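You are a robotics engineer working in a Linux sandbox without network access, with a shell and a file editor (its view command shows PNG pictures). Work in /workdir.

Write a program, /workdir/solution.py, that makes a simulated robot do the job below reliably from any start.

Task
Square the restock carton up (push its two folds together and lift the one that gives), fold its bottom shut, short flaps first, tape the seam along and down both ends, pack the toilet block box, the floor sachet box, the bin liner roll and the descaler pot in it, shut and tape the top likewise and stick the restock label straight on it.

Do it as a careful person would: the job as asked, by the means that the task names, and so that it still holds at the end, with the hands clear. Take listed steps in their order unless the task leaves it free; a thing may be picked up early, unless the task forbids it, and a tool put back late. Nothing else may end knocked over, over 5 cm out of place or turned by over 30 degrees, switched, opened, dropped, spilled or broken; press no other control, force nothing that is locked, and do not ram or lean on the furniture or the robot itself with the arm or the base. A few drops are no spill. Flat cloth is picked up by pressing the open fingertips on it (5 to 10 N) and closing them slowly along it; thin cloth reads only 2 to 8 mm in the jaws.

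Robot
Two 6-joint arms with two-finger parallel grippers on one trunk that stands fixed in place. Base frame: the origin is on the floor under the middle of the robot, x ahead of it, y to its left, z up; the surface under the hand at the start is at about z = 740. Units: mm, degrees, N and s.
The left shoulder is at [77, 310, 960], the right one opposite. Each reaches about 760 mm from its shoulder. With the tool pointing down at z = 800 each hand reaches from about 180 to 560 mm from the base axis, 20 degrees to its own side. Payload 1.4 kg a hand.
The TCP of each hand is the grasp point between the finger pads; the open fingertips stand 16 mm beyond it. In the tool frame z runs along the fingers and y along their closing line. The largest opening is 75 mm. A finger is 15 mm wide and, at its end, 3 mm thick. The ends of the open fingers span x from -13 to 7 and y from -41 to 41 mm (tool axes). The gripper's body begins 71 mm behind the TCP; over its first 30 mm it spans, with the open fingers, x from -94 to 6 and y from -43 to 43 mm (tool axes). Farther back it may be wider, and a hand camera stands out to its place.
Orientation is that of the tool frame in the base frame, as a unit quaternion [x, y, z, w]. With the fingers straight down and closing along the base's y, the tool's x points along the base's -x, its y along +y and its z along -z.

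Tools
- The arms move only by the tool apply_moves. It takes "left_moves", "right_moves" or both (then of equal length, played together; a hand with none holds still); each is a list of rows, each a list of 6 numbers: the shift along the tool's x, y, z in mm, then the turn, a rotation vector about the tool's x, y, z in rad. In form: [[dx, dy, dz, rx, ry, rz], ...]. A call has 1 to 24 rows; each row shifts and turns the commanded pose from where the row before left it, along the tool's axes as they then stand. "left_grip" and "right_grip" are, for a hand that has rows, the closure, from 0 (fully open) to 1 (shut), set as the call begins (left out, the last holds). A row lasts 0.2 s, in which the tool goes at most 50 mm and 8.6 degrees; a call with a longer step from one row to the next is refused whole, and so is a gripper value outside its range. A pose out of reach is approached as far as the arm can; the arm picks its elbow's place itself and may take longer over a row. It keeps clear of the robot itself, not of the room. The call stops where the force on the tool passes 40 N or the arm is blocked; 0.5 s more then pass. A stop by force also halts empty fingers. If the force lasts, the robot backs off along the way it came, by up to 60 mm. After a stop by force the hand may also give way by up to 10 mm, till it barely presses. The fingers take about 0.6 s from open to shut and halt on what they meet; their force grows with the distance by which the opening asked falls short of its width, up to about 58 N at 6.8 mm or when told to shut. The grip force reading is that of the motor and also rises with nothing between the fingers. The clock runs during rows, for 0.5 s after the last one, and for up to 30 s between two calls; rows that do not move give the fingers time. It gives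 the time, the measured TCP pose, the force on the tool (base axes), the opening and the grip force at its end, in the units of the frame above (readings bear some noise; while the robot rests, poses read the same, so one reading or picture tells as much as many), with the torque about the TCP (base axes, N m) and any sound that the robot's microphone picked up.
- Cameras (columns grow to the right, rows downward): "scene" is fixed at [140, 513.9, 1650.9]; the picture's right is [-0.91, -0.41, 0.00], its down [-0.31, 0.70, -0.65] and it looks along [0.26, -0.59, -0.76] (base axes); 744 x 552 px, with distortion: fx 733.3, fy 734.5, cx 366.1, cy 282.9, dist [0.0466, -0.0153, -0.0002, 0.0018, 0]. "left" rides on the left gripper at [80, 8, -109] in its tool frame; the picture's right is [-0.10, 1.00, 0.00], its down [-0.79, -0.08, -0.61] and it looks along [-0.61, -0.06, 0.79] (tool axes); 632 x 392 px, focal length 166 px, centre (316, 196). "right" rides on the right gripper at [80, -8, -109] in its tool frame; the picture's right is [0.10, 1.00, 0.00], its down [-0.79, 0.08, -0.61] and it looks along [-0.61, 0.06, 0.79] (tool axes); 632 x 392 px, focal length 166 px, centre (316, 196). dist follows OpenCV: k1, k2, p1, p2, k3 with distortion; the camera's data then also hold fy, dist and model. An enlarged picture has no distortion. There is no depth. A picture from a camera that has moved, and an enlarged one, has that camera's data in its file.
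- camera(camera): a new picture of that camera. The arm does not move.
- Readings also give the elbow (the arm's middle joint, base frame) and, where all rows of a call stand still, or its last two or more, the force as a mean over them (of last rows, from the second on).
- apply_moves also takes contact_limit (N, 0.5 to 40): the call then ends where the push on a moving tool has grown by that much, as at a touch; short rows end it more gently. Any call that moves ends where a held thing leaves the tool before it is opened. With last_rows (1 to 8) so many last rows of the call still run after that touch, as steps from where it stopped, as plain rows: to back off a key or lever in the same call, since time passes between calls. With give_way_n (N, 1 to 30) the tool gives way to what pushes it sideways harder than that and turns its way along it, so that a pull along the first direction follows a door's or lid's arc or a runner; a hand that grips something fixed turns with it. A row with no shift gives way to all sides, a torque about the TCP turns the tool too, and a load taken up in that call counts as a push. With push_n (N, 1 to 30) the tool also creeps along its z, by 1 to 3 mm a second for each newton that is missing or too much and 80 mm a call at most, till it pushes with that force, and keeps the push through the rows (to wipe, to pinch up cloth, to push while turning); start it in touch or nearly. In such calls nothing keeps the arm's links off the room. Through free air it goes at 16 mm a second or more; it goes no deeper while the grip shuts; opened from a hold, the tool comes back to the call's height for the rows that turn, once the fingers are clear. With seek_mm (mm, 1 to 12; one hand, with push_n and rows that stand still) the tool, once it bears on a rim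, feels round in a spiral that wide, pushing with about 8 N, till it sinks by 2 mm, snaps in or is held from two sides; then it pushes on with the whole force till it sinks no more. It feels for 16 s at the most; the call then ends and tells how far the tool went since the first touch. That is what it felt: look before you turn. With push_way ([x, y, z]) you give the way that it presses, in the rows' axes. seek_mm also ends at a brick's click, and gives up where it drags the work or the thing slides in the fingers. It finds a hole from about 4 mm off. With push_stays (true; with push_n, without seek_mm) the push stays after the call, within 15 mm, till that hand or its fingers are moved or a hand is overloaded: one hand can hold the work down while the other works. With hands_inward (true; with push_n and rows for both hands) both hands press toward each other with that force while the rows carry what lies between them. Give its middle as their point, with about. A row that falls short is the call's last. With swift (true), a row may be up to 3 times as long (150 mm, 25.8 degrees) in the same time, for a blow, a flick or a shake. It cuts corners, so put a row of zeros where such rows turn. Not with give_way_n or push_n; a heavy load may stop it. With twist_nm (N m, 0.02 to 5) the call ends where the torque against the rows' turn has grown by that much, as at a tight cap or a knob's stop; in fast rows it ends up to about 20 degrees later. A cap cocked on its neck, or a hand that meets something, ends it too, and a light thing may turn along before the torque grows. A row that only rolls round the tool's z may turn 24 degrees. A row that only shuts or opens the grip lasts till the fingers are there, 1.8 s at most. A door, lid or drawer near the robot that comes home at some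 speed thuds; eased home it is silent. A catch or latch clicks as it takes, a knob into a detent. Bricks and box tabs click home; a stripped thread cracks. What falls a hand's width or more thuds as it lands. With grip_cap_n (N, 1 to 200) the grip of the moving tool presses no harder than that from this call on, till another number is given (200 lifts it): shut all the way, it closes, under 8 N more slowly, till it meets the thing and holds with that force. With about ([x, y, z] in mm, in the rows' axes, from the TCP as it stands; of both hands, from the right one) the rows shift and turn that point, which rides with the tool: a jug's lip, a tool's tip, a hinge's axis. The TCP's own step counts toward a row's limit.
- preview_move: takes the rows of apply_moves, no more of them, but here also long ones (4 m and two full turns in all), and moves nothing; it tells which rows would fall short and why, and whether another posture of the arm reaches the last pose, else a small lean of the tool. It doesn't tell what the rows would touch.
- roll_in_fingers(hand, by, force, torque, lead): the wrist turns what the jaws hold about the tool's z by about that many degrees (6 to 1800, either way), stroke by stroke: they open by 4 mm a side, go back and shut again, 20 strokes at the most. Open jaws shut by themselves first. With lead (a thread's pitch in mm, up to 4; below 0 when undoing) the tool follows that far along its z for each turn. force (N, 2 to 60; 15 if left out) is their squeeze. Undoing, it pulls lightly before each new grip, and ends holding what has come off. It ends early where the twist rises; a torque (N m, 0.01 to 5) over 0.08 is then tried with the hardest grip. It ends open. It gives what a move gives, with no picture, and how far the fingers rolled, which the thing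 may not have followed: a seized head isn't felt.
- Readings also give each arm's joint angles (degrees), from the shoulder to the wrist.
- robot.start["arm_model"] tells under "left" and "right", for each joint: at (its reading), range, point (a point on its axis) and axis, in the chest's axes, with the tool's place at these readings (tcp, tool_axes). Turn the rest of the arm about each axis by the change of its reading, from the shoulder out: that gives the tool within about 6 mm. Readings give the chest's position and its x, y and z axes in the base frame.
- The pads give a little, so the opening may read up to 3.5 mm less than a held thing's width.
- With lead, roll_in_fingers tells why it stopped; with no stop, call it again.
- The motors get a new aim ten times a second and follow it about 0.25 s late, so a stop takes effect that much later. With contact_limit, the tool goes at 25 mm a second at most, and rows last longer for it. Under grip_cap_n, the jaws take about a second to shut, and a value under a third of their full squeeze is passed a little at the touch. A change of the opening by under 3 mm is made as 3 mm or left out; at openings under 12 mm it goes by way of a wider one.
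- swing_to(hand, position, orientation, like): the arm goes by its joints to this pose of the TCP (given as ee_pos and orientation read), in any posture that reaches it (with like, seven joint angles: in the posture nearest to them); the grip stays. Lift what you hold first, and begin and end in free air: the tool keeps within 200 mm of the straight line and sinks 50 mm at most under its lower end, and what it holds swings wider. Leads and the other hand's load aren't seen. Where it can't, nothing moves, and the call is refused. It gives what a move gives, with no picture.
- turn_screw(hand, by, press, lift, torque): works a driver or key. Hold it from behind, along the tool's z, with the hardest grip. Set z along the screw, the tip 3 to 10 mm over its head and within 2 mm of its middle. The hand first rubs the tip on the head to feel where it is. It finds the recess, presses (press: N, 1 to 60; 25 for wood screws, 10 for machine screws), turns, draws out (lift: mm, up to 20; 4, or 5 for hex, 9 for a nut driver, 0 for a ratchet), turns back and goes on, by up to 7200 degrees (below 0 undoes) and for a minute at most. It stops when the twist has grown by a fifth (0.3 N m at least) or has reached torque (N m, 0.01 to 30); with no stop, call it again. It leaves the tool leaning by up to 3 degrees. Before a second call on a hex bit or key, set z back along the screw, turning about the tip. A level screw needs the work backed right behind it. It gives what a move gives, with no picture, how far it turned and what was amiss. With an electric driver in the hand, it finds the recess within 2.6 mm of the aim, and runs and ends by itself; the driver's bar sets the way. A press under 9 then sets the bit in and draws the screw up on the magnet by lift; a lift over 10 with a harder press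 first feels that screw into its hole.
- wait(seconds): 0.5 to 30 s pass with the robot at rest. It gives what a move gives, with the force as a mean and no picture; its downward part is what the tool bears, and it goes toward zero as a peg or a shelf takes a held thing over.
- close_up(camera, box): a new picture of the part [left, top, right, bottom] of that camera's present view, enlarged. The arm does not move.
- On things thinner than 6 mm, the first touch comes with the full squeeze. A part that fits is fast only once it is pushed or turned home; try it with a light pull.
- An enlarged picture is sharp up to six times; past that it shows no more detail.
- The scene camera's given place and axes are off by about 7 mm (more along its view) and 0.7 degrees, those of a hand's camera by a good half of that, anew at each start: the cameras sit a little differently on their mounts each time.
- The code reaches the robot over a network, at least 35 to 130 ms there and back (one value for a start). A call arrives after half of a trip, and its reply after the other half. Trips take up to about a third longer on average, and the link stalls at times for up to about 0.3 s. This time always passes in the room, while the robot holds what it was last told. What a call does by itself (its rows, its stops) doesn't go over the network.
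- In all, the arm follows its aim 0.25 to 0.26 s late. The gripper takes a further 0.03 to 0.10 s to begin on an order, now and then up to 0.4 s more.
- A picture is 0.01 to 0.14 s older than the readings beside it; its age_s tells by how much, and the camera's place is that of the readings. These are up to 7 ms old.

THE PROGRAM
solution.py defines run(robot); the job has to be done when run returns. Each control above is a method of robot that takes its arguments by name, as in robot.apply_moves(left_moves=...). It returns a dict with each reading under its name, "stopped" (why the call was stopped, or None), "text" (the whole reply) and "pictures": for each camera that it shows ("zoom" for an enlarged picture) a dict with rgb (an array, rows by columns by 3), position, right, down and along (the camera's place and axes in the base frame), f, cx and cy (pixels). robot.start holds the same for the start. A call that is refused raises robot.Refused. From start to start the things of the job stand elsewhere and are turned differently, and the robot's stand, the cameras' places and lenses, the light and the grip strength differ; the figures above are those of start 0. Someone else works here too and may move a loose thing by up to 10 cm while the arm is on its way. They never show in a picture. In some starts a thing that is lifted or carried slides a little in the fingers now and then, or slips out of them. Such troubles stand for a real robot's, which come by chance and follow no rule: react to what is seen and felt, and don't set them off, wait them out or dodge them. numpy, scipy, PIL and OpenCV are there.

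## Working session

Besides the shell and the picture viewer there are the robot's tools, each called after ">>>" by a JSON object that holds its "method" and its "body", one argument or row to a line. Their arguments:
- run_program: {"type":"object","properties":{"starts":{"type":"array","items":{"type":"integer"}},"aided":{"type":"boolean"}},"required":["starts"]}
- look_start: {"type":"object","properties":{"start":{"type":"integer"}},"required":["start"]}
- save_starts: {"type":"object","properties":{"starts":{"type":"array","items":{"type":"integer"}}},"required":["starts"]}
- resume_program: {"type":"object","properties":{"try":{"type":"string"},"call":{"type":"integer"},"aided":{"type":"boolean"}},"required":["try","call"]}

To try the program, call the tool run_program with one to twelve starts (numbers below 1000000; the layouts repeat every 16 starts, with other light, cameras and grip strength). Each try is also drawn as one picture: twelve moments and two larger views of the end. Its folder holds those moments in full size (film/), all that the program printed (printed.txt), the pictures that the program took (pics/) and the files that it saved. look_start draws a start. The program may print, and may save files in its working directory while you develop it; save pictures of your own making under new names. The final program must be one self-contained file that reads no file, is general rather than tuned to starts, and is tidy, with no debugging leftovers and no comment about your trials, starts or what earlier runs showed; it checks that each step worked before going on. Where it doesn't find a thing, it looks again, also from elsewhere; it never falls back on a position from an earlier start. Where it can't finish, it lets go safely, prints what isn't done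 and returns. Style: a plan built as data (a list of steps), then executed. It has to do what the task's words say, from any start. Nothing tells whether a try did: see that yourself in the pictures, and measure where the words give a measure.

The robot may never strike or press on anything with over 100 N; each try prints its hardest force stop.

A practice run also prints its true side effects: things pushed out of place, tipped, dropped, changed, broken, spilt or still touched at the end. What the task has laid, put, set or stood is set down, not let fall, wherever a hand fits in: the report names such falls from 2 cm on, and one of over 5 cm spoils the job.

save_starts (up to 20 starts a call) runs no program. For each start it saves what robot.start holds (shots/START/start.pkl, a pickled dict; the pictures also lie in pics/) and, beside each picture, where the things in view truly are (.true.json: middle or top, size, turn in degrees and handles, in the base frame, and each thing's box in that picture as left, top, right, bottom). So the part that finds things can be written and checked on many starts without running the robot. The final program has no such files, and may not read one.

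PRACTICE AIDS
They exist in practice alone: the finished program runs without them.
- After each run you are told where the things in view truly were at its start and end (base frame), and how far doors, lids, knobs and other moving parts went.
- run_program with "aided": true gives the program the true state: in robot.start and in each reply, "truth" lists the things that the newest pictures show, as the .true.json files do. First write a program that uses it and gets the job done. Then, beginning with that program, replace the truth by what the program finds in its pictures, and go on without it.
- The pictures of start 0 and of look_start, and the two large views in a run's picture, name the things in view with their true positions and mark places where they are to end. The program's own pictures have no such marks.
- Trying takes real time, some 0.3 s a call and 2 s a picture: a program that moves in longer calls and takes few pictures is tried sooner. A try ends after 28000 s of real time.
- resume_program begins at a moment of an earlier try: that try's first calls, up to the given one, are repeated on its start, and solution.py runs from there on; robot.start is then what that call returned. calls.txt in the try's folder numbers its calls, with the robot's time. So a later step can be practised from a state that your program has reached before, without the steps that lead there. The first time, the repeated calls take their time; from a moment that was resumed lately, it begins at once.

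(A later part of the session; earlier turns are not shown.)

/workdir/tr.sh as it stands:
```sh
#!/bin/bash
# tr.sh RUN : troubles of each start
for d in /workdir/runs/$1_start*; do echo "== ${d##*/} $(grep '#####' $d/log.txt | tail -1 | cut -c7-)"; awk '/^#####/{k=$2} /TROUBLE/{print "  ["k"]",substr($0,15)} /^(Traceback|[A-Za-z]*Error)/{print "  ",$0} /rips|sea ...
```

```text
truly, parts that move: restock carton left bottom flap turns from 90 (shut) to 0 (open) degrees: 0 at the start, 0 to 102.3 on the way, 89.7 at the end; restock carton front bottom flap turns from 90 (shut) to 0 (open) degrees: 0 at the start, -32 to 90.3 on the way, 90 at the end; restock carton left wall turns from 90 (shut) to 0 (open) degrees: 2 at the start, 2 to 135 on the way, 91.5 at the end; restock carton back bottom flap turns from 90 (shut) to 0 (open) degrees: 0 at the start, -33.4 to 89.8 on the way, 89.5 at the end; restock carton right bottom flap turns from 90 (shut) to 0 (open) degrees: -0 at the start, -0 to 137.4 on the way, 89.7 at the end; restock carton back wall turns from 90 (shut) to 0 (open) degrees: 178 at the start, 45 to 178 on the way, 88.5 at the end; restock carton left top flap turns from 90 (shut) to 0 (open) degrees: 0 at the start, -5.9 to 1.3 on the way, -0.2 at the end; restock carton front top flap turns from 90 (shut) to 0 (open) degrees: 0 at the start, -47.2 to 8.8 on the way, -20.8 at the end

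start 53: the program ran to its end; ended at 1676 s after 744 calls; force stops 0; side effects: none; picture: runs/074_start53/film.png
truly, at the start (base frame, mm): restock carton middle [327.0, -169.0, 742.0], turned -147.0 degrees; toilet block box middle [483.0, 9.0, 760.0], turned -18.0 degrees; restock carton inside top [302.0, -131.0, 828.0], turned -147.0 degrees; floor sachet box middle [623.0, 205.0, 758.0], turned -138.0 degrees; bin liner roll middle [642.0, -16.0, 758.0], turned -151.0 degrees; descaler pot middle [421.0, 92.0, 760.0], turned 120.0 degrees; restock label middle [727.0, -107.0, 815.0], turned -164.0 degrees; restock carton left wall middle [356.0, -150.0, 749.0], turned to 2.0 degrees (shut 90.0, open 0.0); restock carton left bottom flap middle [307.0, -74.0, 749.0], turned to 0.0 degrees (shut 90.0, open 0.0); restock carton front bottom flap middle [275.0, -90.0, 742.0], turned to 0.0 degrees (shut 90.0, open 0.0); restock carton left top flap middle [405.0, -225.0, 749.0], turned to 0.0 degrees (shut 90.0, open 0.0); restock carton front top flap middle [378.0, -247.0, 742.0], turned to 0.0 degrees (shut 90.0, open 0.0); restock carton back wall middle [184.0, -261.0, 752.0], turned to 178.0 degrees (shut 90.0, open 0.0); restock carton back bottom flap middle [133.0, -183.0, 752.0], turned to 0.0 degrees (shut 90.0, open 0.0); restock carton back top flap middle [236.0, -340.0, 752.0], turned to 0.0 degrees (shut 90.0, open 0.0); carton leaflet middle [493.0, -480.0, 873.0], turned -135.0 degrees
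truly, at the end (base frame, mm): restock carton middle [519.0, -129.0, 792.0], turned -95.0 degrees; toilet block box middle [473.0, -84.0, 767.0], turned -89.0 degrees; restock carton inside top [433.0, -121.0, 748.0], turned -95.0 degrees; bin liner roll middle [408.0, -89.0, 765.0], turned 88.0 degrees; descaler pot middle [397.0, -181.0, 768.0], turned -167.0 degrees; restock label middle [420.0, -122.0, 845.0], turned -94.0 degrees; red tape gun middle [151.0, -575.0, 769.0], turned -47.0 degrees; carton leaflet middle [549.0, -488.0, 873.0], turned -139.0 degrees; restock carton right wall middle [421.0, -246.0, 792.0], turned to 87.7 degrees (shut 90.0, open 0.0); restock carton right top flap middle [424.0, -203.0, 839.0], turned to 89.8 degrees (shut 90.0, open 0.0); restock carton back top flap middle [389.0, -124.0, 843.0], turned to 90.0 degrees (shut 90.0, open 0.0); restock carton back wall middle [346.0, -120.0, 792.0], turned to 92.3 degrees (shut 90.0, open 0.0); restock carton front top flap middle [476.0, -125.0, 843.0], turned to 90.0 degrees (shut 90.0, open 0.0); restock carton back bottom flap middle [389.0, -124.0, 742.0], turned to 90.0 degrees (shut 90.0, open 0.0)
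truly, parts that move: restock carton left wall turns from 90 (shut) to 0 (open) degrees: 2 at the start, 2 to 135 on the way, 87.7 at the end; restock carton left bottom flap turns from 90 (shut) to 0 (open) degrees: 0 at the start, 0 to 132.3 on the way, 89.7 at the end; restock carton front bottom flap turns from 90 (shut) to 0 (open) degrees: 0 at the start, -15 to 90.3 on the way, 90 at the end; restock carton left top flap turns from 90 (shut) to 0 (open) degrees: 0 at the start, 0 to 126.2 on the way, 89.8 at the end; restock carton front top flap turns from 90 (shut) to 0 (open) degrees: 0 at the start, -45.6 to 90.1 on the way, 90 at the end; restock carton back wall turns from 90 (shut) to 0 (open) degrees: 178 at the start, 45 to 178 on the way, 92.3 at the end; restock carton back bottom flap turns from 90 (shut) to 0 (open) degrees: 0 at the start, -48.8 to 90.3 on the way, 90 at the end; restock carton back top flap turns from 90 (shut) to 0 (open) degrees: 0 at the start, -19.2 to 90.3 on the way, 90 at the end

start 54: the program ran to its end; ended at 1378 s after 657 calls; force stops 0; side effects: none; picture: runs/074_start54/film.png
truly, at the start (base frame, mm): restock carton middle [501.0, -135.0, 742.0], turned -79.0 degrees; toilet block box middle [502.0, 60.0, 760.0], turned -27.0 degrees; restock carton inside top [458.0, -144.0, 828.0], turned -79.0 degrees; floor sachet box middle [576.0, 195.0, 758.0], turned 142.0 degrees; bin liner roll middle [429.0, 190.0, 758.0], turned -56.0 degrees; descaler pot middle [636.0, 92.0, 760.0], turned 126.0 degrees; restock label middle [726.0, 149.0, 815.0], turned -87.0 degrees; restock carton left bottom flap middle [406.0, -118.0, 749.0], turned to 0.0 degrees (shut 90.0, open 0.0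); restock carton front bottom flap middle [409.0, -153.0, 742.0], turned to 0.0 degrees (shut 90.0, open 0.0); restock carton left wall middle [495.0, -101.0, 749.0], turned to 2.0 degrees (shut 90.0, open 0.0); restock carton back bottom flap middle [442.0, -320.0, 752.0], turned to 0.0 degrees (shut 90.0, open 0.0); restock carton right bottom flap middle [452.0, -354.0, 745.0], turned to -0.0 degrees (shut 90.0, open 0.0); restock carton back wall middle [534.0, -302.0, 752.0], turned to 178.0 degrees (shut 90.0, open 0.0); restock carton left top flap middle [583.0, -84.0, 749.0], turned to 0.0 degrees (shut 90.0, open 0.0); restock carton front top flap middle [593.0, -117.0, 742.0], turned to 0.0 degrees (shut 90.0, open 0.0); restock carton right wall middle [540.0, -337.0, 745.0], turned to 2.0 degrees (shut 90.0, open 0.0)
truly, at the end (base frame, mm): restock carton middle [581.0, -109.0, 792.0], turned -81.0 degrees; toilet block box middle [524.0, -66.0, 767.0], turned 103.0 degrees; restock carton inside top [495.0, -122.0, 748.0], turned -81.0 degrees; bin liner roll middle [460.0, -100.0, 765.0], turned 103.0 degrees; restock label middle [481.0, -119.0, 845.0], turned -80.0 degrees; restock carton right top flap middle [506.0, -203.0, 839.0], turned to 89.8 degrees (shut 90.0, open 0.0); restock carton right wall middle [514.0, -246.0, 792.0], turned to 87.7 degrees (shut 90.0, open 0.0); restock carton back top flap middle [453.0, -135.0, 843.0], turned to 90.0 degrees (shut 90.0, open 0.0); restock carton back wall middle [410.0, -142.0, 792.0], turned to 92.3 degrees (shut 90.0, open 0.0); red tape gun middle [588.0, -536.0, 769.0], turned -2.0 degrees; restock carton back bottom flap middle [453.0, -135.0, 742.0], turned to 90.0 degrees (shut 90.0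, open 0.0); restock carton front top flap middle [538.0, -115.0, 843.0], turned to 90.1 degrees (shut 90.0, open 0.0)
truly, parts that move: restock carton left bottom flap turns from 90 (shut) to 0 (open) degrees: 0 at the start, 0 to 132.2 on the way, 89.7 at the end; restock carton front bottom flap turns from 90 (shut) to 0 (open) degrees: 0 at the start, -16.4 to 90.3 on the way, 90 at the end; restock carton left wall turns from 90 (shut) to 0 (open) degrees: 2 at the start, 2 to 135 on the way, 87.7 at the end; restock carton back bottom flap turns from 90 (shut) to 0 (open) degrees: 0 at the start, -49.5 to 90.1 on the way, 90 at the end; restock carton right bottom flap turns from 90 (shut) to 0 (open) degrees: -0 at the start, -0 to 136.7 on the way, 89.7 at the end; restock carton back wall turns from 90 (shut) to 0 (open) degrees: 178 at the start, 45 to 178 on the way, 92.3 at the end; restock carton left top flap turns from 90 (shut) to 0 (open) degrees: 0 at the start, 0 to 126.2 on the way, 89.8 at the end; restock carton front top flap turns from 90 (shut) to 0 (open) degrees: 0 at the start, -48.3 to 90.3 on the way, 90.1 at the end

start 55: the program ran to its end; ended at 1350 s after 646 calls; force stops 0; side effects: none; picture: runs/074_start55/film.png
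truly, at the start (base frame, mm): restock carton middle [470.0, -35.0, 742.0], turned -90.0 degrees; toilet block box middle [365.0, 351.0, 760.0], turned -37.0 degrees; restock carton inside top [425.0, -35.0, 828.0], turned -90.0 degrees; floor sachet box middle [362.0, 162.0, 758.0], turned 135.0 degrees; bin liner roll middle [390.0, 265.0, 758.0], turned 1.0 degrees; descaler pot middle [559.0, 176.0, 760.0], turned 116.0 degrees; restock label middle [645.0, 215.0, 815.0], turned -90.0 degrees; restock carton front bottom flap middle [376.0, -35.0, 742.0], turned to 0.0 degrees (shut 90.0, open 0.0); restock carton left bottom flap middle [380.0, 0.0, 749.0], turned to 0.0 degrees (shut 90.0, open 0.0); restock carton back bottom flap middle [376.0, -205.0, 752.0], turned to 0.0 degrees (shut 90.0, open 0.0); restock carton right bottom flap middle [380.0, -240.0, 745.0], turned to -0.0 degrees (shut 90.0, open 0.0); restock carton left wall middle [470.0, 0.0, 749.0], turned to 2.0 degrees (shut 90.0, open 0.0); restock carton back wall middle [470.0, -205.0, 752.0], turned to 178.0 degrees (shut 90.0, open 0.0); label feeder middle [671.0, 215.0, 777.0], turned -90.0 degrees; restock carton right wall middle [470.0, -240.0, 745.0], turned to 2.0 degrees (shut 90.0, open 0.0); restock carton left top flap middle [560.0, 0.0, 749.0], turned to 0.0 degrees (shut 90.0, open 0.0)
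truly, at the end (base frame, mm): restock carton middle [569.0, -102.0, 792.0], turned -79.0 degrees; toilet block box middle [520.0, -66.0, 767.0], turned 103.0 degrees; restock carton inside top [484.0, -118.0, 748.0], turned -79.0 degrees; floor sachet box middle [549.0, -170.0, 765.0], turned 109.0 degrees; bin liner roll middle [454.0, -83.0, 765.0], turned -76.0 degrees; descaler pot middle [482.0, -180.0, 768.0], turned 87.0 degrees; restock label middle [470.0, -127.0, 845.0], turned -82.0 degrees; red tape gun middle [496.0, -475.0, 769.0], turned 10.0 degrees; restock carton right top flap middle [498.0, -199.0, 839.0], turned to 89.7 degrees (shut 90.0, open 0.0); restock carton right wall middle [507.0, -241.0, 792.0], turned to 87.8 degrees (shut 90.0, open 0.0); restock carton back top flap middle [442.0, -132.0, 843.0], turned to 89.9 degrees (shut 90.0, open 0.0); restock carton back wall middle [400.0, -140.0, 792.0], turned to 92.2 degrees (shut 90.0, open 0.0); restock carton right bottom flap middle [498.0, -199.0, 745.0], turned to 89.7 degrees (shut 90.0, open 0.0); restock carton back bottom flap middle [442.0, -132.0, 742.0], turned to 90.0 degrees (shut 90.0, open 0.0); restock carton front top flap middle [527.0, -110.0, 843.0], turned to 89.9 degrees (shut 90.0, open 0.0)
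truly, parts that move: restock carton front bottom flap turns from 90 (shut) to 0 (open) degrees: 0 at the start, -14.2 to 90.3 on the way, 90 at the end; restock carton left bottom flap turns from 90 (shut) to 0 (open) degrees: 0 at the start, 0 to 131.6 on the way, 89.7 at the end; restock carton back bottom flap turns from 90 (shut) to 0 (open) degrees: 0 at the start, -45.8 to 90.1 on the way, 90 at the end; restock carton right bottom flap turns from 90 (shut) to 0 (open) degrees: -0 at the start, -0 to 132.4 on the way, 89.7 at the end; restock carton left wall turns from 90 (shut) to 0 (open) degrees: 2 at the start, 2 to 135 on the way, 87.8 at the end; restock carton back wall turns from 90 (shut) to 0 (open) degrees: 178 at the start, 45 to 178 on the way, 92.2 at the end; restock carton right wall turns from 90 (shut) to 0 (open) degrees: 2 at the start, 2 to 135 on the way, 87.8 at the end; restock carton left top flap turns from 90 (shut) to 0 (open) degrees: 0 at the start, 0 to 126.2 on the way, 89.7 at the end

start 57: the program ran to its end; ended at 1343 s after 644 calls; force stops 0; side effects: none; picture: runs/074_start57/film.png
truly, at the start (base frame, mm): restock carton middle [520.0, -235.0, 742.0], turned -90.0 degrees; toilet block box middle [388.0, -42.0, 760.0], turned -91.0 degrees; restock carton inside top [475.0, -235.0, 828.0], turned -90.0 degrees; floor sachet box middle [515.0, -21.0, 758.0], turned 132.0 degrees; bin liner roll middle [508.0, 161.0, 758.0], turned -145.0 degrees; descaler pot middle [609.0, 25.0, 760.0], turned 66.0 degrees; restock label middle [695.0, 15.0, 815.0], turned -90.0 degrees; restock carton left bottom flap middle [430.0, -200.0, 749.0], turned to 0.0 degrees (shut 90.0, open 0.0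); restock carton front bottom flap middle [426.0, -235.0, 742.0], turned to 0.0 degrees (shut 90.0, open 0.0); restock carton left wall middle [520.0, -200.0, 749.0], turned to 2.0 degrees (shut 90.0, open 0.0); restock carton back bottom flap middle [426.0, -405.0, 752.0], turned to 0.0 degrees (shut 90.0, open 0.0); restock carton left top flap middle [610.0, -200.0, 749.0], turned to 0.0 degrees (shut 90.0, open 0.0); restock carton back wall middle [520.0, -405.0, 752.0], turned to 178.0 degrees (shut 90.0, open 0.0); restock carton front top flap middle [614.0, -235.0, 742.0], turned to 0.0 degrees (shut 90.0, open 0.0); restock carton back top flap middle [614.0, -405.0, 752.0], turned to 0.0 degrees (shut 90.0, open 0.0)
truly, at the end (base frame, mm): restock carton middle [572.0, -186.0, 792.0], turned -80.0 degrees; toilet block box middle [512.0, -147.0, 767.0], turned 101.0 degrees; restock carton inside top [487.0, -201.0, 748.0], turned -80.0 degrees; floor sachet box middle [548.0, -256.0, 765.0], turned 85.0 degrees; bin liner roll middle [452.0, -178.0, 765.0], turned -75.0 degrees; descaler pot middle [473.0, -264.0, 768.0], turned 24.0 degrees; restock label middle [478.0, -202.0, 845.0], turned -75.0 degrees; restock carton right top flap middle [500.0, -282.0, 839.0], turned to 89.9 degrees (shut 90.0, open 0.0); restock carton back top flap middle [445.0, -215.0, 843.0], turned to 90.1 degrees (shut 90.0, open 0.0); restock carton right wall middle [509.0, -324.0, 792.0], turned to 87.8 degrees (shut 90.0, open 0.0); restock carton back wall middle [403.0, -223.0, 792.0], turned to 92.2 degrees (shut 90.0, open 0.0); restock carton front top flap middle [530.0, -194.0, 843.0], turned to 90.1 degrees (shut 90.0, open 0.0); restock carton back bottom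 flap middle [445.0, -215.0, 742.0], turned to 90.0 degrees (shut 90.0, open 0.0); restock carton left top flap middle [475.0, -127.0, 839.0], turned to 89.9 degrees (shut 90.0, open 0.0); red tape gun middle [545.0, -672.0, 769.0], turned 9.0 degrees; restock carton front bottom flap middle [530.0, -194.0, 742.0], turned to 90.0 degrees (shut 90.0, open 0.0)
truly, parts that move: restock carton left bottom flap turns from 90 (shut) to 0 (open) degrees: 0 at the start, 0 to 132.6 on the way, 89.7 at the end; restock carton front bottom flap turns from 90 (shut) to 0 (open) degrees: 0 at the start, -14.7 to 90.3 on the way, 90 at the end; restock carton left wall turns from 90 (shut) to 0 (open) degrees: 2 at the start, 2 to 135 on the way, 87.8 at the end; restock carton back bottom flap turns from 90 (shut) to 0 (open) degrees: 0 at the start, -48.2 to 90.3 on the way, 90 at the end; restock carton left top flap turns from 90 (shut) to 0 (open) degrees: 0 at the start, 0 to 126.2 on the way, 89.9 at the end; restock carton back wall turns from 90 (shut) to 0 (open) degrees: 178 at the start, 45 to 178 on the way, 92.2 at the end; restock carton front top flap turns from 90 (shut) to 0 (open) degrees: 0 at the start, -41.2 to 90.3 on the way, 90.1 at the end; restock carton back top flap turns from 90 (shut) to 0 (open) degrees: 0 at the start, -14.8 to 90.3 on the way, 90.1 at the end

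start 58: the program ran to its end; ended at 343 s after 170 calls; force stops 0; side effects: none; picture: runs/074_start58/film.png
truly, at the start (base frame, mm): restock carton middle [452.0, -285.0, 742.0], turned -73.0 degrees; toilet block box middle [355.0, -53.0, 760.0], turned -99.0 degrees; restock carton inside top [409.0, -299.0, 828.0], turned -73.0 degrees; floor sachet box middle [501.0, 1.0, 758.0], turned 21.0 degrees; bin liner roll middle [421.0, 129.0, 758.0], turned 30.0 degrees; descaler pot middle [617.0, 158.0, 760.0], turned 140.0 degrees; restock label middle [647.0, -44.0, 815.0], turned -64.0 degrees; restock carton left bottom flap middle [356.0, -279.0, 749.0], turned to 0.0 degrees (shut 90.0, open 0.0); restock carton front bottom flap middle [362.0, -313.0, 742.0], turned to 0.0 degrees (shut 90.0, open 0.0); restock carton left wall middle [441.0, -252.0, 749.0], turned to 2.0 degrees (shut 90.0, open 0.0); restock carton back bottom flap middle [413.0, -476.0, 752.0], turned to 0.0 degrees (shut 90.0, open 0.0); restock carton left top flap middle [527.0, -225.0, 749.0], turned to 0.0 degrees (shut 90.0, open 0.0); restock carton front top flap middle [541.0, -257.0, 742.0], turned to 0.0 degrees (shut 90.0, open 0.0); restock carton back wall middle [502.0, -448.0, 752.0], turned to 178.0 degrees (shut 90.0, open 0.0); restock carton back top flap middle [592.0, -420.0, 752.0], turned to 0.0 degrees (shut 90.0, open 0.0)
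truly, at the end (base frame, mm): restock carton middle [317.0, -137.0, 876.0], turned -77.0 degrees; toilet block box middle [351.0, 226.0, 760.0], turned 81.0 degrees; restock carton inside top [402.0, -118.0, 921.0], turned -77.0 degrees; floor sachet box middle [530.0, 220.0, 758.0], turned 60.0 degrees; bin liner roll middle [421.0, 129.0, 758.0], turned 30.0 degrees; restock label middle [647.0, -44.0, 815.0], turned -64.0 degrees; restock carton back bottom flap middle [491.0, -139.0, 970.0], turned to -0.2 degrees (shut 90.0, open 0.0); restock carton right bottom flap middle [430.0, -257.0, 966.0], turned to -0.0 degrees (shut 90.0, open 0.0); restock carton back wall middle [491.0, -139.0, 876.0], turned to 103.7 degrees (shut 90.0, open 0.0); restock carton front bottom flap middle [317.0, -137.0, 970.0], turned to 0.1 degrees (shut 90.0, open 0.0); restock carton left bottom flap middle [378.0, -19.0, 966.0], turned to -0.1 degrees (shut 90.0, open 0.0); restock carton right wall middle [430.0, -257.0, 876.0], turned to 76.3 degrees (shut 90.0, open 0.0); restock carton left wall middle [378.0, -19.0, 876.0], turned to 76.3 degrees (shut 90.0, open 0.0); restock carton back top flap middle [490.0, -140.0, 783.0], turned to 1.3 degrees (shut 90.0, open 0.0); restock carton right top flap middle [430.0, -257.0, 787.0], turned to -0.0 degrees (shut 90.0, open 0.0); restock carton front top flap middle [318.0, -137.0, 783.0], turned to 1.4 degrees (shut 90.0, open 0.0)
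truly, parts that move: restock carton left bottom flap turns from 90 (shut) to 0 (open) degrees: 0 at the start, -0.1 to 0.3 on the way, -0.1 at the end; restock carton front bottom flap turns from 90 (shut) to 0 (open) degrees: 0 at the start, 0 to 0.1 on the way, 0.1 at the end; restock carton left wall turns from 90 (shut) to 0 (open) degrees: 2 at the start, 2 to 135 on the way, 76.3 at the end; restock carton back bottom flap turns from 90 (shut) to 0 (open) degrees: 0 at the start, -0.4 to 4 on the way, -0.2 at the end; restock carton left top flap turns from 90 (shut) to 0 (open) degrees: 0 at the start, 0 to 0.7 on the way, 0.7 at the end; restock carton front top flap turns from 90 (shut) to 0 (open) degrees: 0 at the start, 0 to 1.4 on the way, 1.4 at the end; restock carton back wall turns from 90 (shut) to 0 (open) degrees: 178 at the start, 45 to 178 on the way, 103.7 at the end; restock carton back top flap turns from 90 (shut) to 0 (open) degrees: 0 at the start, -1.2 to 1.3 on the way, 1.3 at the end

start 59: the program ran to its end; ended at 854 s after 403 calls; force stops 0; side effects: restock carton left top is still touched; restock carton right top is still touched; picture: runs/074_start59/film.png
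truly, at the start (base frame, mm): toilet block box middle [410.0, 25.0, 760.0], turned -13.0 degrees; restock carton inside top [465.0, -188.0, 828.0], turned -88.0 degrees; floor sachet box middle [549.0, 75.0, 758.0], turned 25.0 degrees; bin liner roll middle [408.0, 142.0, 758.0], turned 35.0 degrees; descaler pot middle [518.0, 255.0, 760.0], turned -44.0 degrees; restock label middle [749.0, 39.0, 815.0], turned -60.0 degrees; restock carton front bottom flap middle [416.0, -190.0, 742.0], turned to 0.0 degrees (shut 90.0, open 0.0); restock carton left bottom flap middle [418.0, -155.0, 749.0], turned to 0.0 degrees (shut 90.0, open 0.0); restock carton back bottom flap middle [423.0, -360.0, 752.0], turned to 0.0 degrees (shut 90.0, open 0.0); restock carton right bottom flap middle [428.0, -395.0, 745.0], turned to -0.0 degrees (shut 90.0, open 0.0); restock carton left wall middle [508.0, -151.0, 749.0], turned to 2.0 degrees (shut 90.0, open 0.0); restock carton back wall middle [517.0, -356.0, 752.0], turned to 178.0 degrees (shut 90.0, open 0.0); restock carton right wall middle [518.0, -391.0, 745.0], turned to 2.0 degrees (shut 90.0, open 0.0); restock carton front top flap middle [604.0, -182.0, 742.0], turned to 0.0 degrees (shut 90.0, open 0.0); restock carton left top flap middle [598.0, -147.0, 749.0], turned to 0.0 degrees (shut 90.0, open 0.0); restock carton back top flap middle [610.0, -352.0, 752.0], turned to 0.0 degrees (shut 90.0, open 0.0)
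truly, at the end (base frame, mm): restock carton middle [283.0, -123.0, 909.0], turned -90.0 degrees; toilet block box middle [397.0, -769.0, 760.0], turned 0.0 degrees; restock carton inside top [349.0, -123.0, 837.0], turned -90.0 degrees; floor sachet box middle [529.0, 130.0, 758.0], turned 40.0 degrees; bin liner roll middle [408.0, 142.0, 758.0], turned 35.0 degrees; descaler pot middle [518.0, 255.0, 760.0], turned -44.0 degrees; restock label middle [749.0, 39.0, 815.0], turned -60.0 degrees; restock carton front top flap middle [192.0, -123.0, 885.0], turned to -0.7 degrees (shut 90.0, open 0.0); restock carton front bottom flap middle [343.0, -123.0, 881.0], turned to 89.6 degrees (shut 90.0, open 0.0); restock carton right bottom flap middle [352.0, -205.0, 836.0], turned to 89.7 degrees (shut 90.0, open 0.0); restock carton left bottom flap middle [351.0, -48.0, 839.0], turned to 89.7 degrees (shut 90.0, open 0.0); restock carton right wall middle [306.0, -249.0, 825.0], turned to 87.8 degrees (shut 90.0, open 0.0); restock carton right top flap middle [219.0, -248.0, 802.0], turned to 0.9 degrees (shut 90.0, open 0.0); restock carton left wall middle [306.0, -5.0, 825.0], turned to 87.8 degrees (shut 90.0, open 0.0); restock carton left top flap middle [219.0, -5.0, 801.0], turned to 0.9 degrees (shut 90.0, open 0.0); restock carton back bottom flap middle [367.0, -130.0, 797.0], turned to 88.7 degrees (shut 90.0, open 0.0)
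truly, parts that move: restock carton front bottom flap turns from 90 (shut) to 0 (open) degrees: 0 at the start, -14.4 to 90.3 on the way, 89.6 at the end; restock carton left bottom flap turns from 90 (shut) to 0 (open) degrees: 0 at the start, 0 to 131.2 on the way, 89.7 at the end; restock carton back bottom flap turns from 90 (shut) to 0 (open) degrees: 0 at the start, -43.5 to 90 on the way, 88.7 at the end; restock carton right bottom flap turns from 90 (shut) to 0 (open) degrees: -0 at the start, -0.1 to 137.7 on the way, 89.7 at the end; restock carton left wall turns from 90 (shut) to 0 (open) degrees: 2 at the start, 2 to 135 on the way, 87.8 at the end; restock carton back wall turns from 90 (shut) to 0 (open) degrees: 178 at the start, 45 to 178 on the way, 92.2 at the end; restock carton right wall turns from 90 (shut) to 0 (open) degrees: 2 at the start, 2 to 135 on the way, 87.8 at the end; restock carton front top flap turns from 90 (shut) to 0 (open) degrees: 0 at the start, -6.5 to 5.8 on the way, -0.7 at the end

start 61: the program ran to its end; ended at 704 s after 289 calls; force stops 0; side effects: none; picture: runs/074_start61/film.png
truly, at the start (base frame, mm): toilet block box middle [413.0, 52.0, 760.0], turned -89.0 degrees; restock carton inside top [425.0, -135.0, 828.0], turned -90.0 degrees; floor sachet box middle [512.0, 168.0, 758.0], turned -58.0 degrees; bin liner roll middle [341.0, 87.0, 758.0], turned -95.0 degrees; descaler pot middle [394.0, 235.0, 760.0], turned 109.0 degrees; restock label middle [645.0, 115.0, 815.0], turned -90.0 degrees; restock carton front bottom flap middle [376.0, -135.0, 742.0], turned to 0.0 degrees (shut 90.0, open 0.0); restock carton left bottom flap middle [380.0, -100.0, 749.0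], turned to 0.0 degrees (shut 90.0, open 0.0); restock carton back bottom flap middle [376.0, -305.0, 752.0], turned to 0.0 degrees (shut 90.0, open 0.0); restock carton right bottom flap middle [380.0, -340.0, 745.0], turned to -0.0 degrees (shut 90.0, open 0.0); restock carton left wall middle [470.0, -100.0, 749.0], turned to 2.0 degrees (shut 90.0, open 0.0); restock carton back wall middle [470.0, -305.0, 752.0], turned to 178.0 degrees (shut 90.0, open 0.0); restock carton right wall middle [470.0, -340.0, 745.0], turned to 2.0 degrees (shut 90.0, open 0.0); restock carton front top flap middle [564.0, -135.0, 742.0], turned to 0.0 degrees (shut 90.0, open 0.0); restock carton left top flap middle [560.0, -100.0, 749.0], turned to 0.0 degrees (shut 90.0, open 0.0); restock carton back top flap middle [564.0, -305.0, 752.0], turned to 0.0 degrees (shut 90.0, open 0.0)
truly, at the end (base frame, mm): restock carton middle [504.0, -42.0, 951.0], turned -67.0 degrees; toilet block box middle [351.0, -498.0, 760.0], turned 40.0 degrees; floor sachet box middle [512.0, 168.0, 758.0], turned -58.0 degrees; bin liner roll middle [351.0, 88.0, 758.0], turned -139.0 degrees; descaler pot middle [394.0, 235.0, 760.0], turned 109.0 degrees; restock label middle [645.0, 115.0, 815.0], turned -90.0 degrees; restock carton front bottom flap middle [584.0, -8.0, 987.0], turned to 4.3 degrees (shut 90.0, open 0.0); restock carton front top flap middle [426.0, -76.0, 913.0], turned to -0.5 degrees (shut 90.0, open 0.0); restock carton left bottom flap middle [555.0, 125.0, 904.0], turned to -34.2 degrees (shut 90.0, open 0.0); restock carton left wall middle [494.0, 73.0, 873.0], turned to 81.6 degrees (shut 90.0, open 0.0); restock carton right wall middle [590.0, -151.0, 873.0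], turned to 81.6 degrees (shut 90.0, open 0.0); restock carton right top flap middle [515.0, -183.0, 836.0], turned to 0.3 degrees (shut 90.0, open 0.0); restock carton right bottom flap middle [666.0, -121.0, 911.0], turned to -3.3 degrees (shut 90.0, open 0.0); restock carton left top flap middle [419.0, 40.0, 835.0], turned to 0.0 degrees (shut 90.0, open 0.0); restock carton back bottom flap middle [661.0, -1.0, 824.0], turned to -14.7 degrees (shut 90.0, open 0.0); restock carton back wall middle [580.0, -36.0, 795.0], turned to 98.4 degrees (shut 90.0, open 0.0)
truly, parts that move: restock carton front bottom flap turns from 90 (shut) to 0 (open) degrees: 0 at the start, -14.7 to 19.8 on the way, 4.3 at the end; restock carton left bottom flap turns from 90 (shut) to 0 (open) degrees: 0 at the start, -40.1 to 9.7 on the way, -34.2 at the end; restock carton back bottom flap turns from 90 (shut) to 0 (open) degrees: 0 at the start, -45.4 to 6.3 on the way, -14.7 at the end; restock carton right bottom flap turns from 90 (shut) to 0 (open) degrees: -0 at the start, -16.7 to 73.8 on the way, -3.3 at the end; restock carton left wall turns from 90 (shut) to 0 (open) degrees: 2 at the start, 2 to 135 on the way, 81.6 at the end; restock carton back wall turns from 90 (shut) to 0 (open) degrees: 178 at the start, 45 to 178 on the way, 98.4 at the end; restock carton right wall turns from 90 (shut) to 0 (open) degrees: 2 at the start, 2 to 135 on the way, 81.6 at the end; restock carton front top flap turns from 90 (shut) to 0 (open) degrees: 0 at the start, -0.6 to 3.3 on the way, -0.5 at the end

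start 62: the program ran to its end; ended at 1376 s after 620 calls; force stops 0; side effects: none; picture: runs/074_start62/film.png
truly, at the start (base frame, mm): restock carton middle [373.0, -67.0, 742.0], turned -66.0 degrees; toilet block box middle [300.0, 134.0, 760.0], turned -165.0 degrees; restock carton inside top [332.0, -85.0, 828.0], turned -66.0 degrees; floor sachet box middle [419.0, 158.0, 758.0], turned -141.0 degrees; bin liner roll middle [518.0, 317.0, 758.0], turned 11.0 degrees; descaler pot middle [269.0, 247.0, 760.0], turned -105.0 degrees; restock label middle [583.0, 125.0, 815.0], turned -106.0 degrees; restock carton left bottom flap middle [277.0, -71.0, 749.0], turned to 0.0 degrees (shut 90.0, open 0.0); restock carton front bottom flap middle [287.0, -105.0, 742.0], turned to 0.0 degrees (shut 90.0, open 0.0); restock carton left wall middle [359.0, -35.0, 749.0], turned to 2.0 degrees (shut 90.0, open 0.0); restock carton back bottom flap middle [356.0, -260.0, 752.0], turned to 0.0 degrees (shut 90.0, open 0.0); restock carton left top flap middle [441.0, 2.0, 749.0], turned to 0.0 degrees (shut 90.0, open 0.0); restock carton front top flap middle [459.0, -29.0, 742.0], turned to 0.0 degrees (shut 90.0, open 0.0); restock carton back wall middle [442.0, -222.0, 752.0], turned to 178.0 degrees (shut 90.0, open 0.0); restock carton right bottom flap middle [374.0, -291.0, 745.0], turned to -0.0 degrees (shut 90.0, open 0.0); restock carton right wall middle [456.0, -254.0, 745.0], turned to 2.0 degrees (shut 90.0, open 0.0)
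truly, at the end (base frame, mm): restock carton middle [580.0, -112.0, 792.0], turned -85.0 degrees; toilet block box middle [533.0, -72.0, 767.0], turned -82.0 degrees; restock carton inside top [494.0, -119.0, 748.0], turned -85.0 degrees; floor sachet box middle [547.0, -170.0, 765.0], turned -76.0 degrees; bin liner roll middle [470.0, -97.0, 765.0], turned -84.0 degrees; descaler pot middle [476.0, -184.0, 768.0], turned -129.0 degrees; restock label middle [485.0, -129.0, 845.0], turned -86.0 degrees; red tape gun middle [425.0, -464.0, 769.0], turned 31.0 degrees; restock carton right wall middle [505.0, -244.0, 792.0], turned to 87.7 degrees (shut 90.0, open 0.0); restock carton right top flap middle [499.0, -201.0, 839.0], turned to 89.7 degrees (shut 90.0, open 0.0); restock carton back top flap middle [451.0, -130.0, 843.0], turned to 90.0 degrees (shut 90.0, open 0.0); restock carton back wall middle [408.0, -133.0, 792.0], turned to 92.3 degrees (shut 90.0, open 0.0); restock carton back bottom flap middle [451.0, -130.0, 742.0], turned to 90.0 degrees (shut 90.0, open 0.0); restock carton front top flap middle [537.0, -116.0, 843.0], turned to 89.9 degrees (shut 90.0, open 0.0)
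truly, parts that move: restock carton left bottom flap turns from 90 (shut) to 0 (open) degrees: 0 at the start, 0 to 132.2 on the way, 89.7 at the end; restock carton front bottom flap turns from 90 (shut) to 0 (open) degrees: 0 at the start, -14.6 to 90.3 on the way, 90 at the end; restock carton left wall turns from 90 (shut) to 0 (open) degrees: 2 at the start, 2 to 135 on the way, 87.7 at the end; restock carton back bottom flap turns from 90 (shut) to 0 (open) degrees: 0 at the start, -45.9 to 90.3 on the way, 90 at the end; restock carton left top flap turns from 90 (shut) to 0 (open) degrees: 0 at the start, 0 to 126.2 on the way, 89.7 at the end; restock carton front top flap turns from 90 (shut) to 0 (open) degrees: 0 at the start, -43.5 to 90 on the way, 89.9 at the end; restock carton back wall turns from 90 (shut) to 0 (open) degrees: 178 at the start, 45 to 178 on the way, 92.3 at the end; restock carton right bottom flap turns from 90 (shut) to 0 (open) degrees: -0 at the start, -0 to 131.8 on the way, 89.7 at the end

start 63: the program ran to its end; ended at 1322 s after 619 calls; force stops 0; side effects: none; picture: runs/074_start63/film.png
truly, at the start (base frame, mm): toilet block box middle [321.0, 54.0, 760.0], turned -54.0 degrees; restock carton inside top [459.0, -106.0, 828.0], turned -97.0 degrees; floor sachet box middle [338.0, 255.0, 758.0], turned -12.0 degrees; bin liner roll middle [325.0, 160.0, 758.0], turned -13.0 degrees; descaler pot middle [446.0, 122.0, 760.0], turned -168.0 degrees; restock label middle [634.0, 104.0, 815.0], turned -73.0 degrees; restock carton front bottom flap middle [410.0, -99.0, 742.0], turned to 0.0 degrees (shut 90.0, open 0.0); restock carton left bottom flap middle [419.0, -65.0, 749.0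], turned to 0.0 degrees (shut 90.0, open 0.0); restock carton back bottom flap middle [388.0, -268.0, 752.0], turned to 0.0 degrees (shut 90.0, open 0.0); restock carton right bottom flap middle [388.0, -303.0, 745.0], turned to -0.0 degrees (shut 90.0, open 0.0); restock carton left wall middle [508.0, -77.0, 749.0], turned to 2.0 degrees (shut 90.0, open 0.0); restock carton back wall middle [481.0, -280.0, 752.0], turned to 178.0 degrees (shut 90.0, open 0.0); restock carton right wall middle [477.0, -315.0, 745.0], turned to 2.0 degrees (shut 90.0, open 0.0); restock carton left top flap middle [597.0, -88.0, 749.0], turned to 0.0 degrees (shut 90.0, open 0.0); restock carton front top flap middle [596.0, -124.0, 742.0], turned to 0.0 degrees (shut 90.0, open 0.0); label feeder middle [658.0, 112.0, 777.0], turned -73.0 degrees
truly, at the end (base frame, mm): restock carton middle [515.0, -52.0, 792.0], turned -42.0 degrees; toilet block box middle [448.0, -57.0, 767.0], turned -39.0 degrees; restock carton inside top [457.0, -116.0, 748.0], turned -42.0 degrees; floor sachet box middle [528.0, -122.0, 765.0], turned -30.0 degrees; bin liner roll middle [405.0, -113.0, 765.0], turned 140.0 degrees; descaler pot middle [487.0, -171.0, 768.0], turned 114.0 degrees; restock label middle [448.0, -130.0, 845.0], turned -42.0 degrees; restock carton back wall middle [404.0, -185.0, 792.0], turned to 92.3 degrees (shut 90.0, open 0.0); restock carton back top flap middle [432.0, -153.0, 843.0], turned to 90.1 degrees (shut 90.0, open 0.0); red tape gun middle [520.0, -595.0, 769.0], turned 3.0 degrees; restock carton right top flap middle [517.0, -172.0, 839.0], turned to 89.9 degrees (shut 90.0, open 0.0); restock carton right wall middle [550.0, -200.0, 792.0], turned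 to 87.7 degrees (shut 90.0, open 0.0); restock carton back bottom flap middle [432.0, -153.0, 742.0], turned to 90.0 degrees (shut 90.0, open 0.0); restock carton left top flap middle [402.0, -65.0, 839.0], turned to 89.9 degrees (shut 90.0, open 0.0); restock carton front top flap middle [486.0, -84.0, 843.0], turned to 90.2 degrees (shut 90.0, open 0.0)
truly, parts that move: restock carton front bottom flap turns from 90 (shut) to 0 (open) degrees: 0 at the start, -13.4 to 90.3 on the way, 90 at the end; restock carton left bottom flap turns from 90 (shut) to 0 (open) degrees: 0 at the start, 0 to 134.4 on the way, 89.7 at the end; restock carton back bottom flap turns from 90 (shut) to 0 (open) degrees: 0 at the start, -48 to 90.2 on the way, 90 at the end; restock carton right bottom flap turns from 90 (shut) to 0 (open) degrees: -0 at the start, -0 to 133.7 on the way, 89.7 at the end; restock carton left wall turns from 90 (shut) to 0 (open) degrees: 2 at the start, 2 to 135 on the way, 87.7 at the end; restock carton back wall turns from 90 (shut) to 0 (open) degrees: 178 at the start, 45 to 178 on the way, 92.3 at the end; restock carton right wall turns from 90 (shut) to 0 (open) degrees: 2 at the start, 2 to 135 on the way, 87.7 at the end; restock carton left top flap turns from 90 (shut) to 0 (open) degrees: 0 at the start, 0 to 126.3 on the way, 89.9 at the end
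```

```bash
cd /workdir; ./tr.sh 074
```

```text
== 074_start49 13 stand it on its bottom t 973.7 call 485 cpu 219 real 2114 MB 283 2389
 { rips 1 9 2}
 { seam 0.96}
 [12] 'the robot stopped: stopped in row 3 (left hand): the arm was blocked (hand on something outside); the commanded pose is now the measured one') [804, 326, 25, 35, 3
 [13] 'the flap is not in the jaws') [804, 286, 197]
 [13] 'the flap is not in the jaws') [804, 286, 197]
 [13] 'the carton is not to be found') [547, 527, 90]
 [13] 'the flap is not in the jaws') [804, 286, 197]
 [13] 'the flap is not in the jaws') [804, 286, 197]
 [13] 'the flap is not in the jaws') [804, 286, 197]
 Traceback (most recent call last):
 SystemError: enough
== 074_start50 32 draw the hands clear t 1246.8 call 608 cpu 249 real 2745 MB 298 2487
 [1] 'the floor sachet box was not where it had been') [804, 166, 148, 349, 307, 293, 103]
 { rips 1 8 2}
 { seam 1.0}
 { rips 2 9 3}
 { seam 1.0}
 { stuck [-5. 4.4] -0.05 [79.2 71. ]}
 {PRINT The job is done.}
== 074_start52 15 pack the toilet block box t 1352.8 call 637 cpu 231 real 2739 MB 288 2612
 [11] 'the tape does not take on the end wall') [804, 609]
 [8] 'the near flap does not lie flat') [804, 485, 349]
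 [8] 'the near flap does not lie flat') [804, 485, 349]
 [8] 'the carton is not to be found') [804, 487, 90]
 [8] 'the carton is not to be found') [804, 487, 90]
 { rips 1 9 2}
 { seam 1.0}
 [12] 'the robot stopped: stopped in row 7 (right hand): the force on the tool passed its limit at 40 N (the readings are from after the stop); the commanded pose is now 
 [15] 'the descaler pot is not to be found') [804, 439, 409, 349, 307, 293, 101, 90]
 Traceback (most recent call last):
 SystemError: enough
== 074_start53 32 draw the hands clear t 1670.9 call 742 cpu 283 real 3672 MB 284 3549
 { rips 1 9 2}
 { seam 1.0}
 [26] Refused('it found no way there; nothing moved') [804, 621, 570, 35, 396, 366, 67, 53]
 { rips 2 8 3}
 { seam 1.0}
 { stuck [-2.6 3.8] 0.66 [78.4 72.4]}
 {PRINT The job is done.}
== 074_start54 32 draw the hands clear t 1373.4 call 656 cpu 270 real 3009 MB 286 3354
 { rips 1 9 2}
 { seam 1.0}
 { rips 2 9 3}
 { seam 1.0}
 [28] 'the carton has slipped from between the hands') [804, 667, 57, 29]
 { stuck [-12.2 3. ] 0.62 [80. 68.4]}
 {PRINT The job is done.}
== 074_start55 32 draw the hands clear t 1345.0 call 645 cpu 260 real 2901 MB 277 2786
 { rips 1 9 2}
 { seam 1.0}
 { rips 1 9 3}
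 { seam 1.0}
 { stuck [5.4 1.7] -1.99 [80. 73.5]}
 {PRINT The job is done.}
== 074_start57 32 draw the hands clear t 1338.5 call 643 cpu 254 real 2892 MB 288 3039
 { rips 1 9 2}
 { seam 1.0}
 { rips 2 8 3}
 { seam 1.0}
 { stuck [-5.5 7.4] 4.13 [80. 68.2]}
 {PRINT The job is done.}
== 074_start58 5 spread the long bottom flaps t 320.4 call 163 cpu 100 real 918 MB 284 1907
 TypeError: can't multiply sequence by non-int of type 'numpy.bool'
== 074_start59 13 stand it on its bottom t 852.6 call 402 cpu 180 real 1934 MB 282 2154
 { rips 1 9 2}
 { seam 0.98}
 [12] 'the carton has slipped from between the hands') [804, 326, 29]
 [12] 'the carton has slipped from between the hands') [804, 326, 29]
 [13] 'the carton was not where it had been') [804, 284, 103]
 [13] 'the right hand cannot reach to stand the carton up') [804, 281]
 [13] 'the right hand cannot reach to stand the carton up') [804, 281]
 [13] 'the right hand cannot reach to stand the carton up') [804, 281]
 [13] 'the right hand cannot reach to stand the carton up') [804, 281]
 Traceback (most recent call last):
 SystemError: enough
== 074_start61 7 bend the near bottom flap over them t 614.3 call 260 cpu 257 real 1437 MB 288 2038
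 [6] 'the carton is not to be found') [804, 426, 90]
 [7] 'the flap is not in the jaws') [804, 437, 220, 197]
 [7] 'the carton is not to be found') [547, 527, 90]
 [7] 'the carton is not to be found') [547, 527, 90]
 [7] 'the carton is not to be found') [547, 527, 90]
 [7] 'the flap is not in the jaws') [804, 437, 220, 197]
 [7] 'the carton is not to be found') [547, 527, 90]
 Traceback (most recent call last):
 SystemError: enough
== 074_start62 32 draw the hands clear t 1370.9 call 619 cpu 257 real 3010 MB 283 3163
 { rips 1 8 2}
 { seam 1.0}
 { rips 2 9 3}
 { seam 1.0}
 { stuck [2.3 5.9] -0.88 [80. 70.5]}
 {PRINT The job is done.}
== 074_start63 32 draw the hands clear t 1316.7 call 618 cpu 254 real 2886 MB 288 2928
 { rips 1 8 2}
 { seam 1.0}
 [12] 'the robot stopped: stopped in row 2 (left hand): the held thing left the tool; the commanded pose is now the measured one') [804, 326, 30, 34, 35, 397]
 { rips 2 9 3}
 { seam 1.0}
 { stuck [-2.2 0.8] 0.07 [80. 74.7]}
 {PRINT The job is done.}
```

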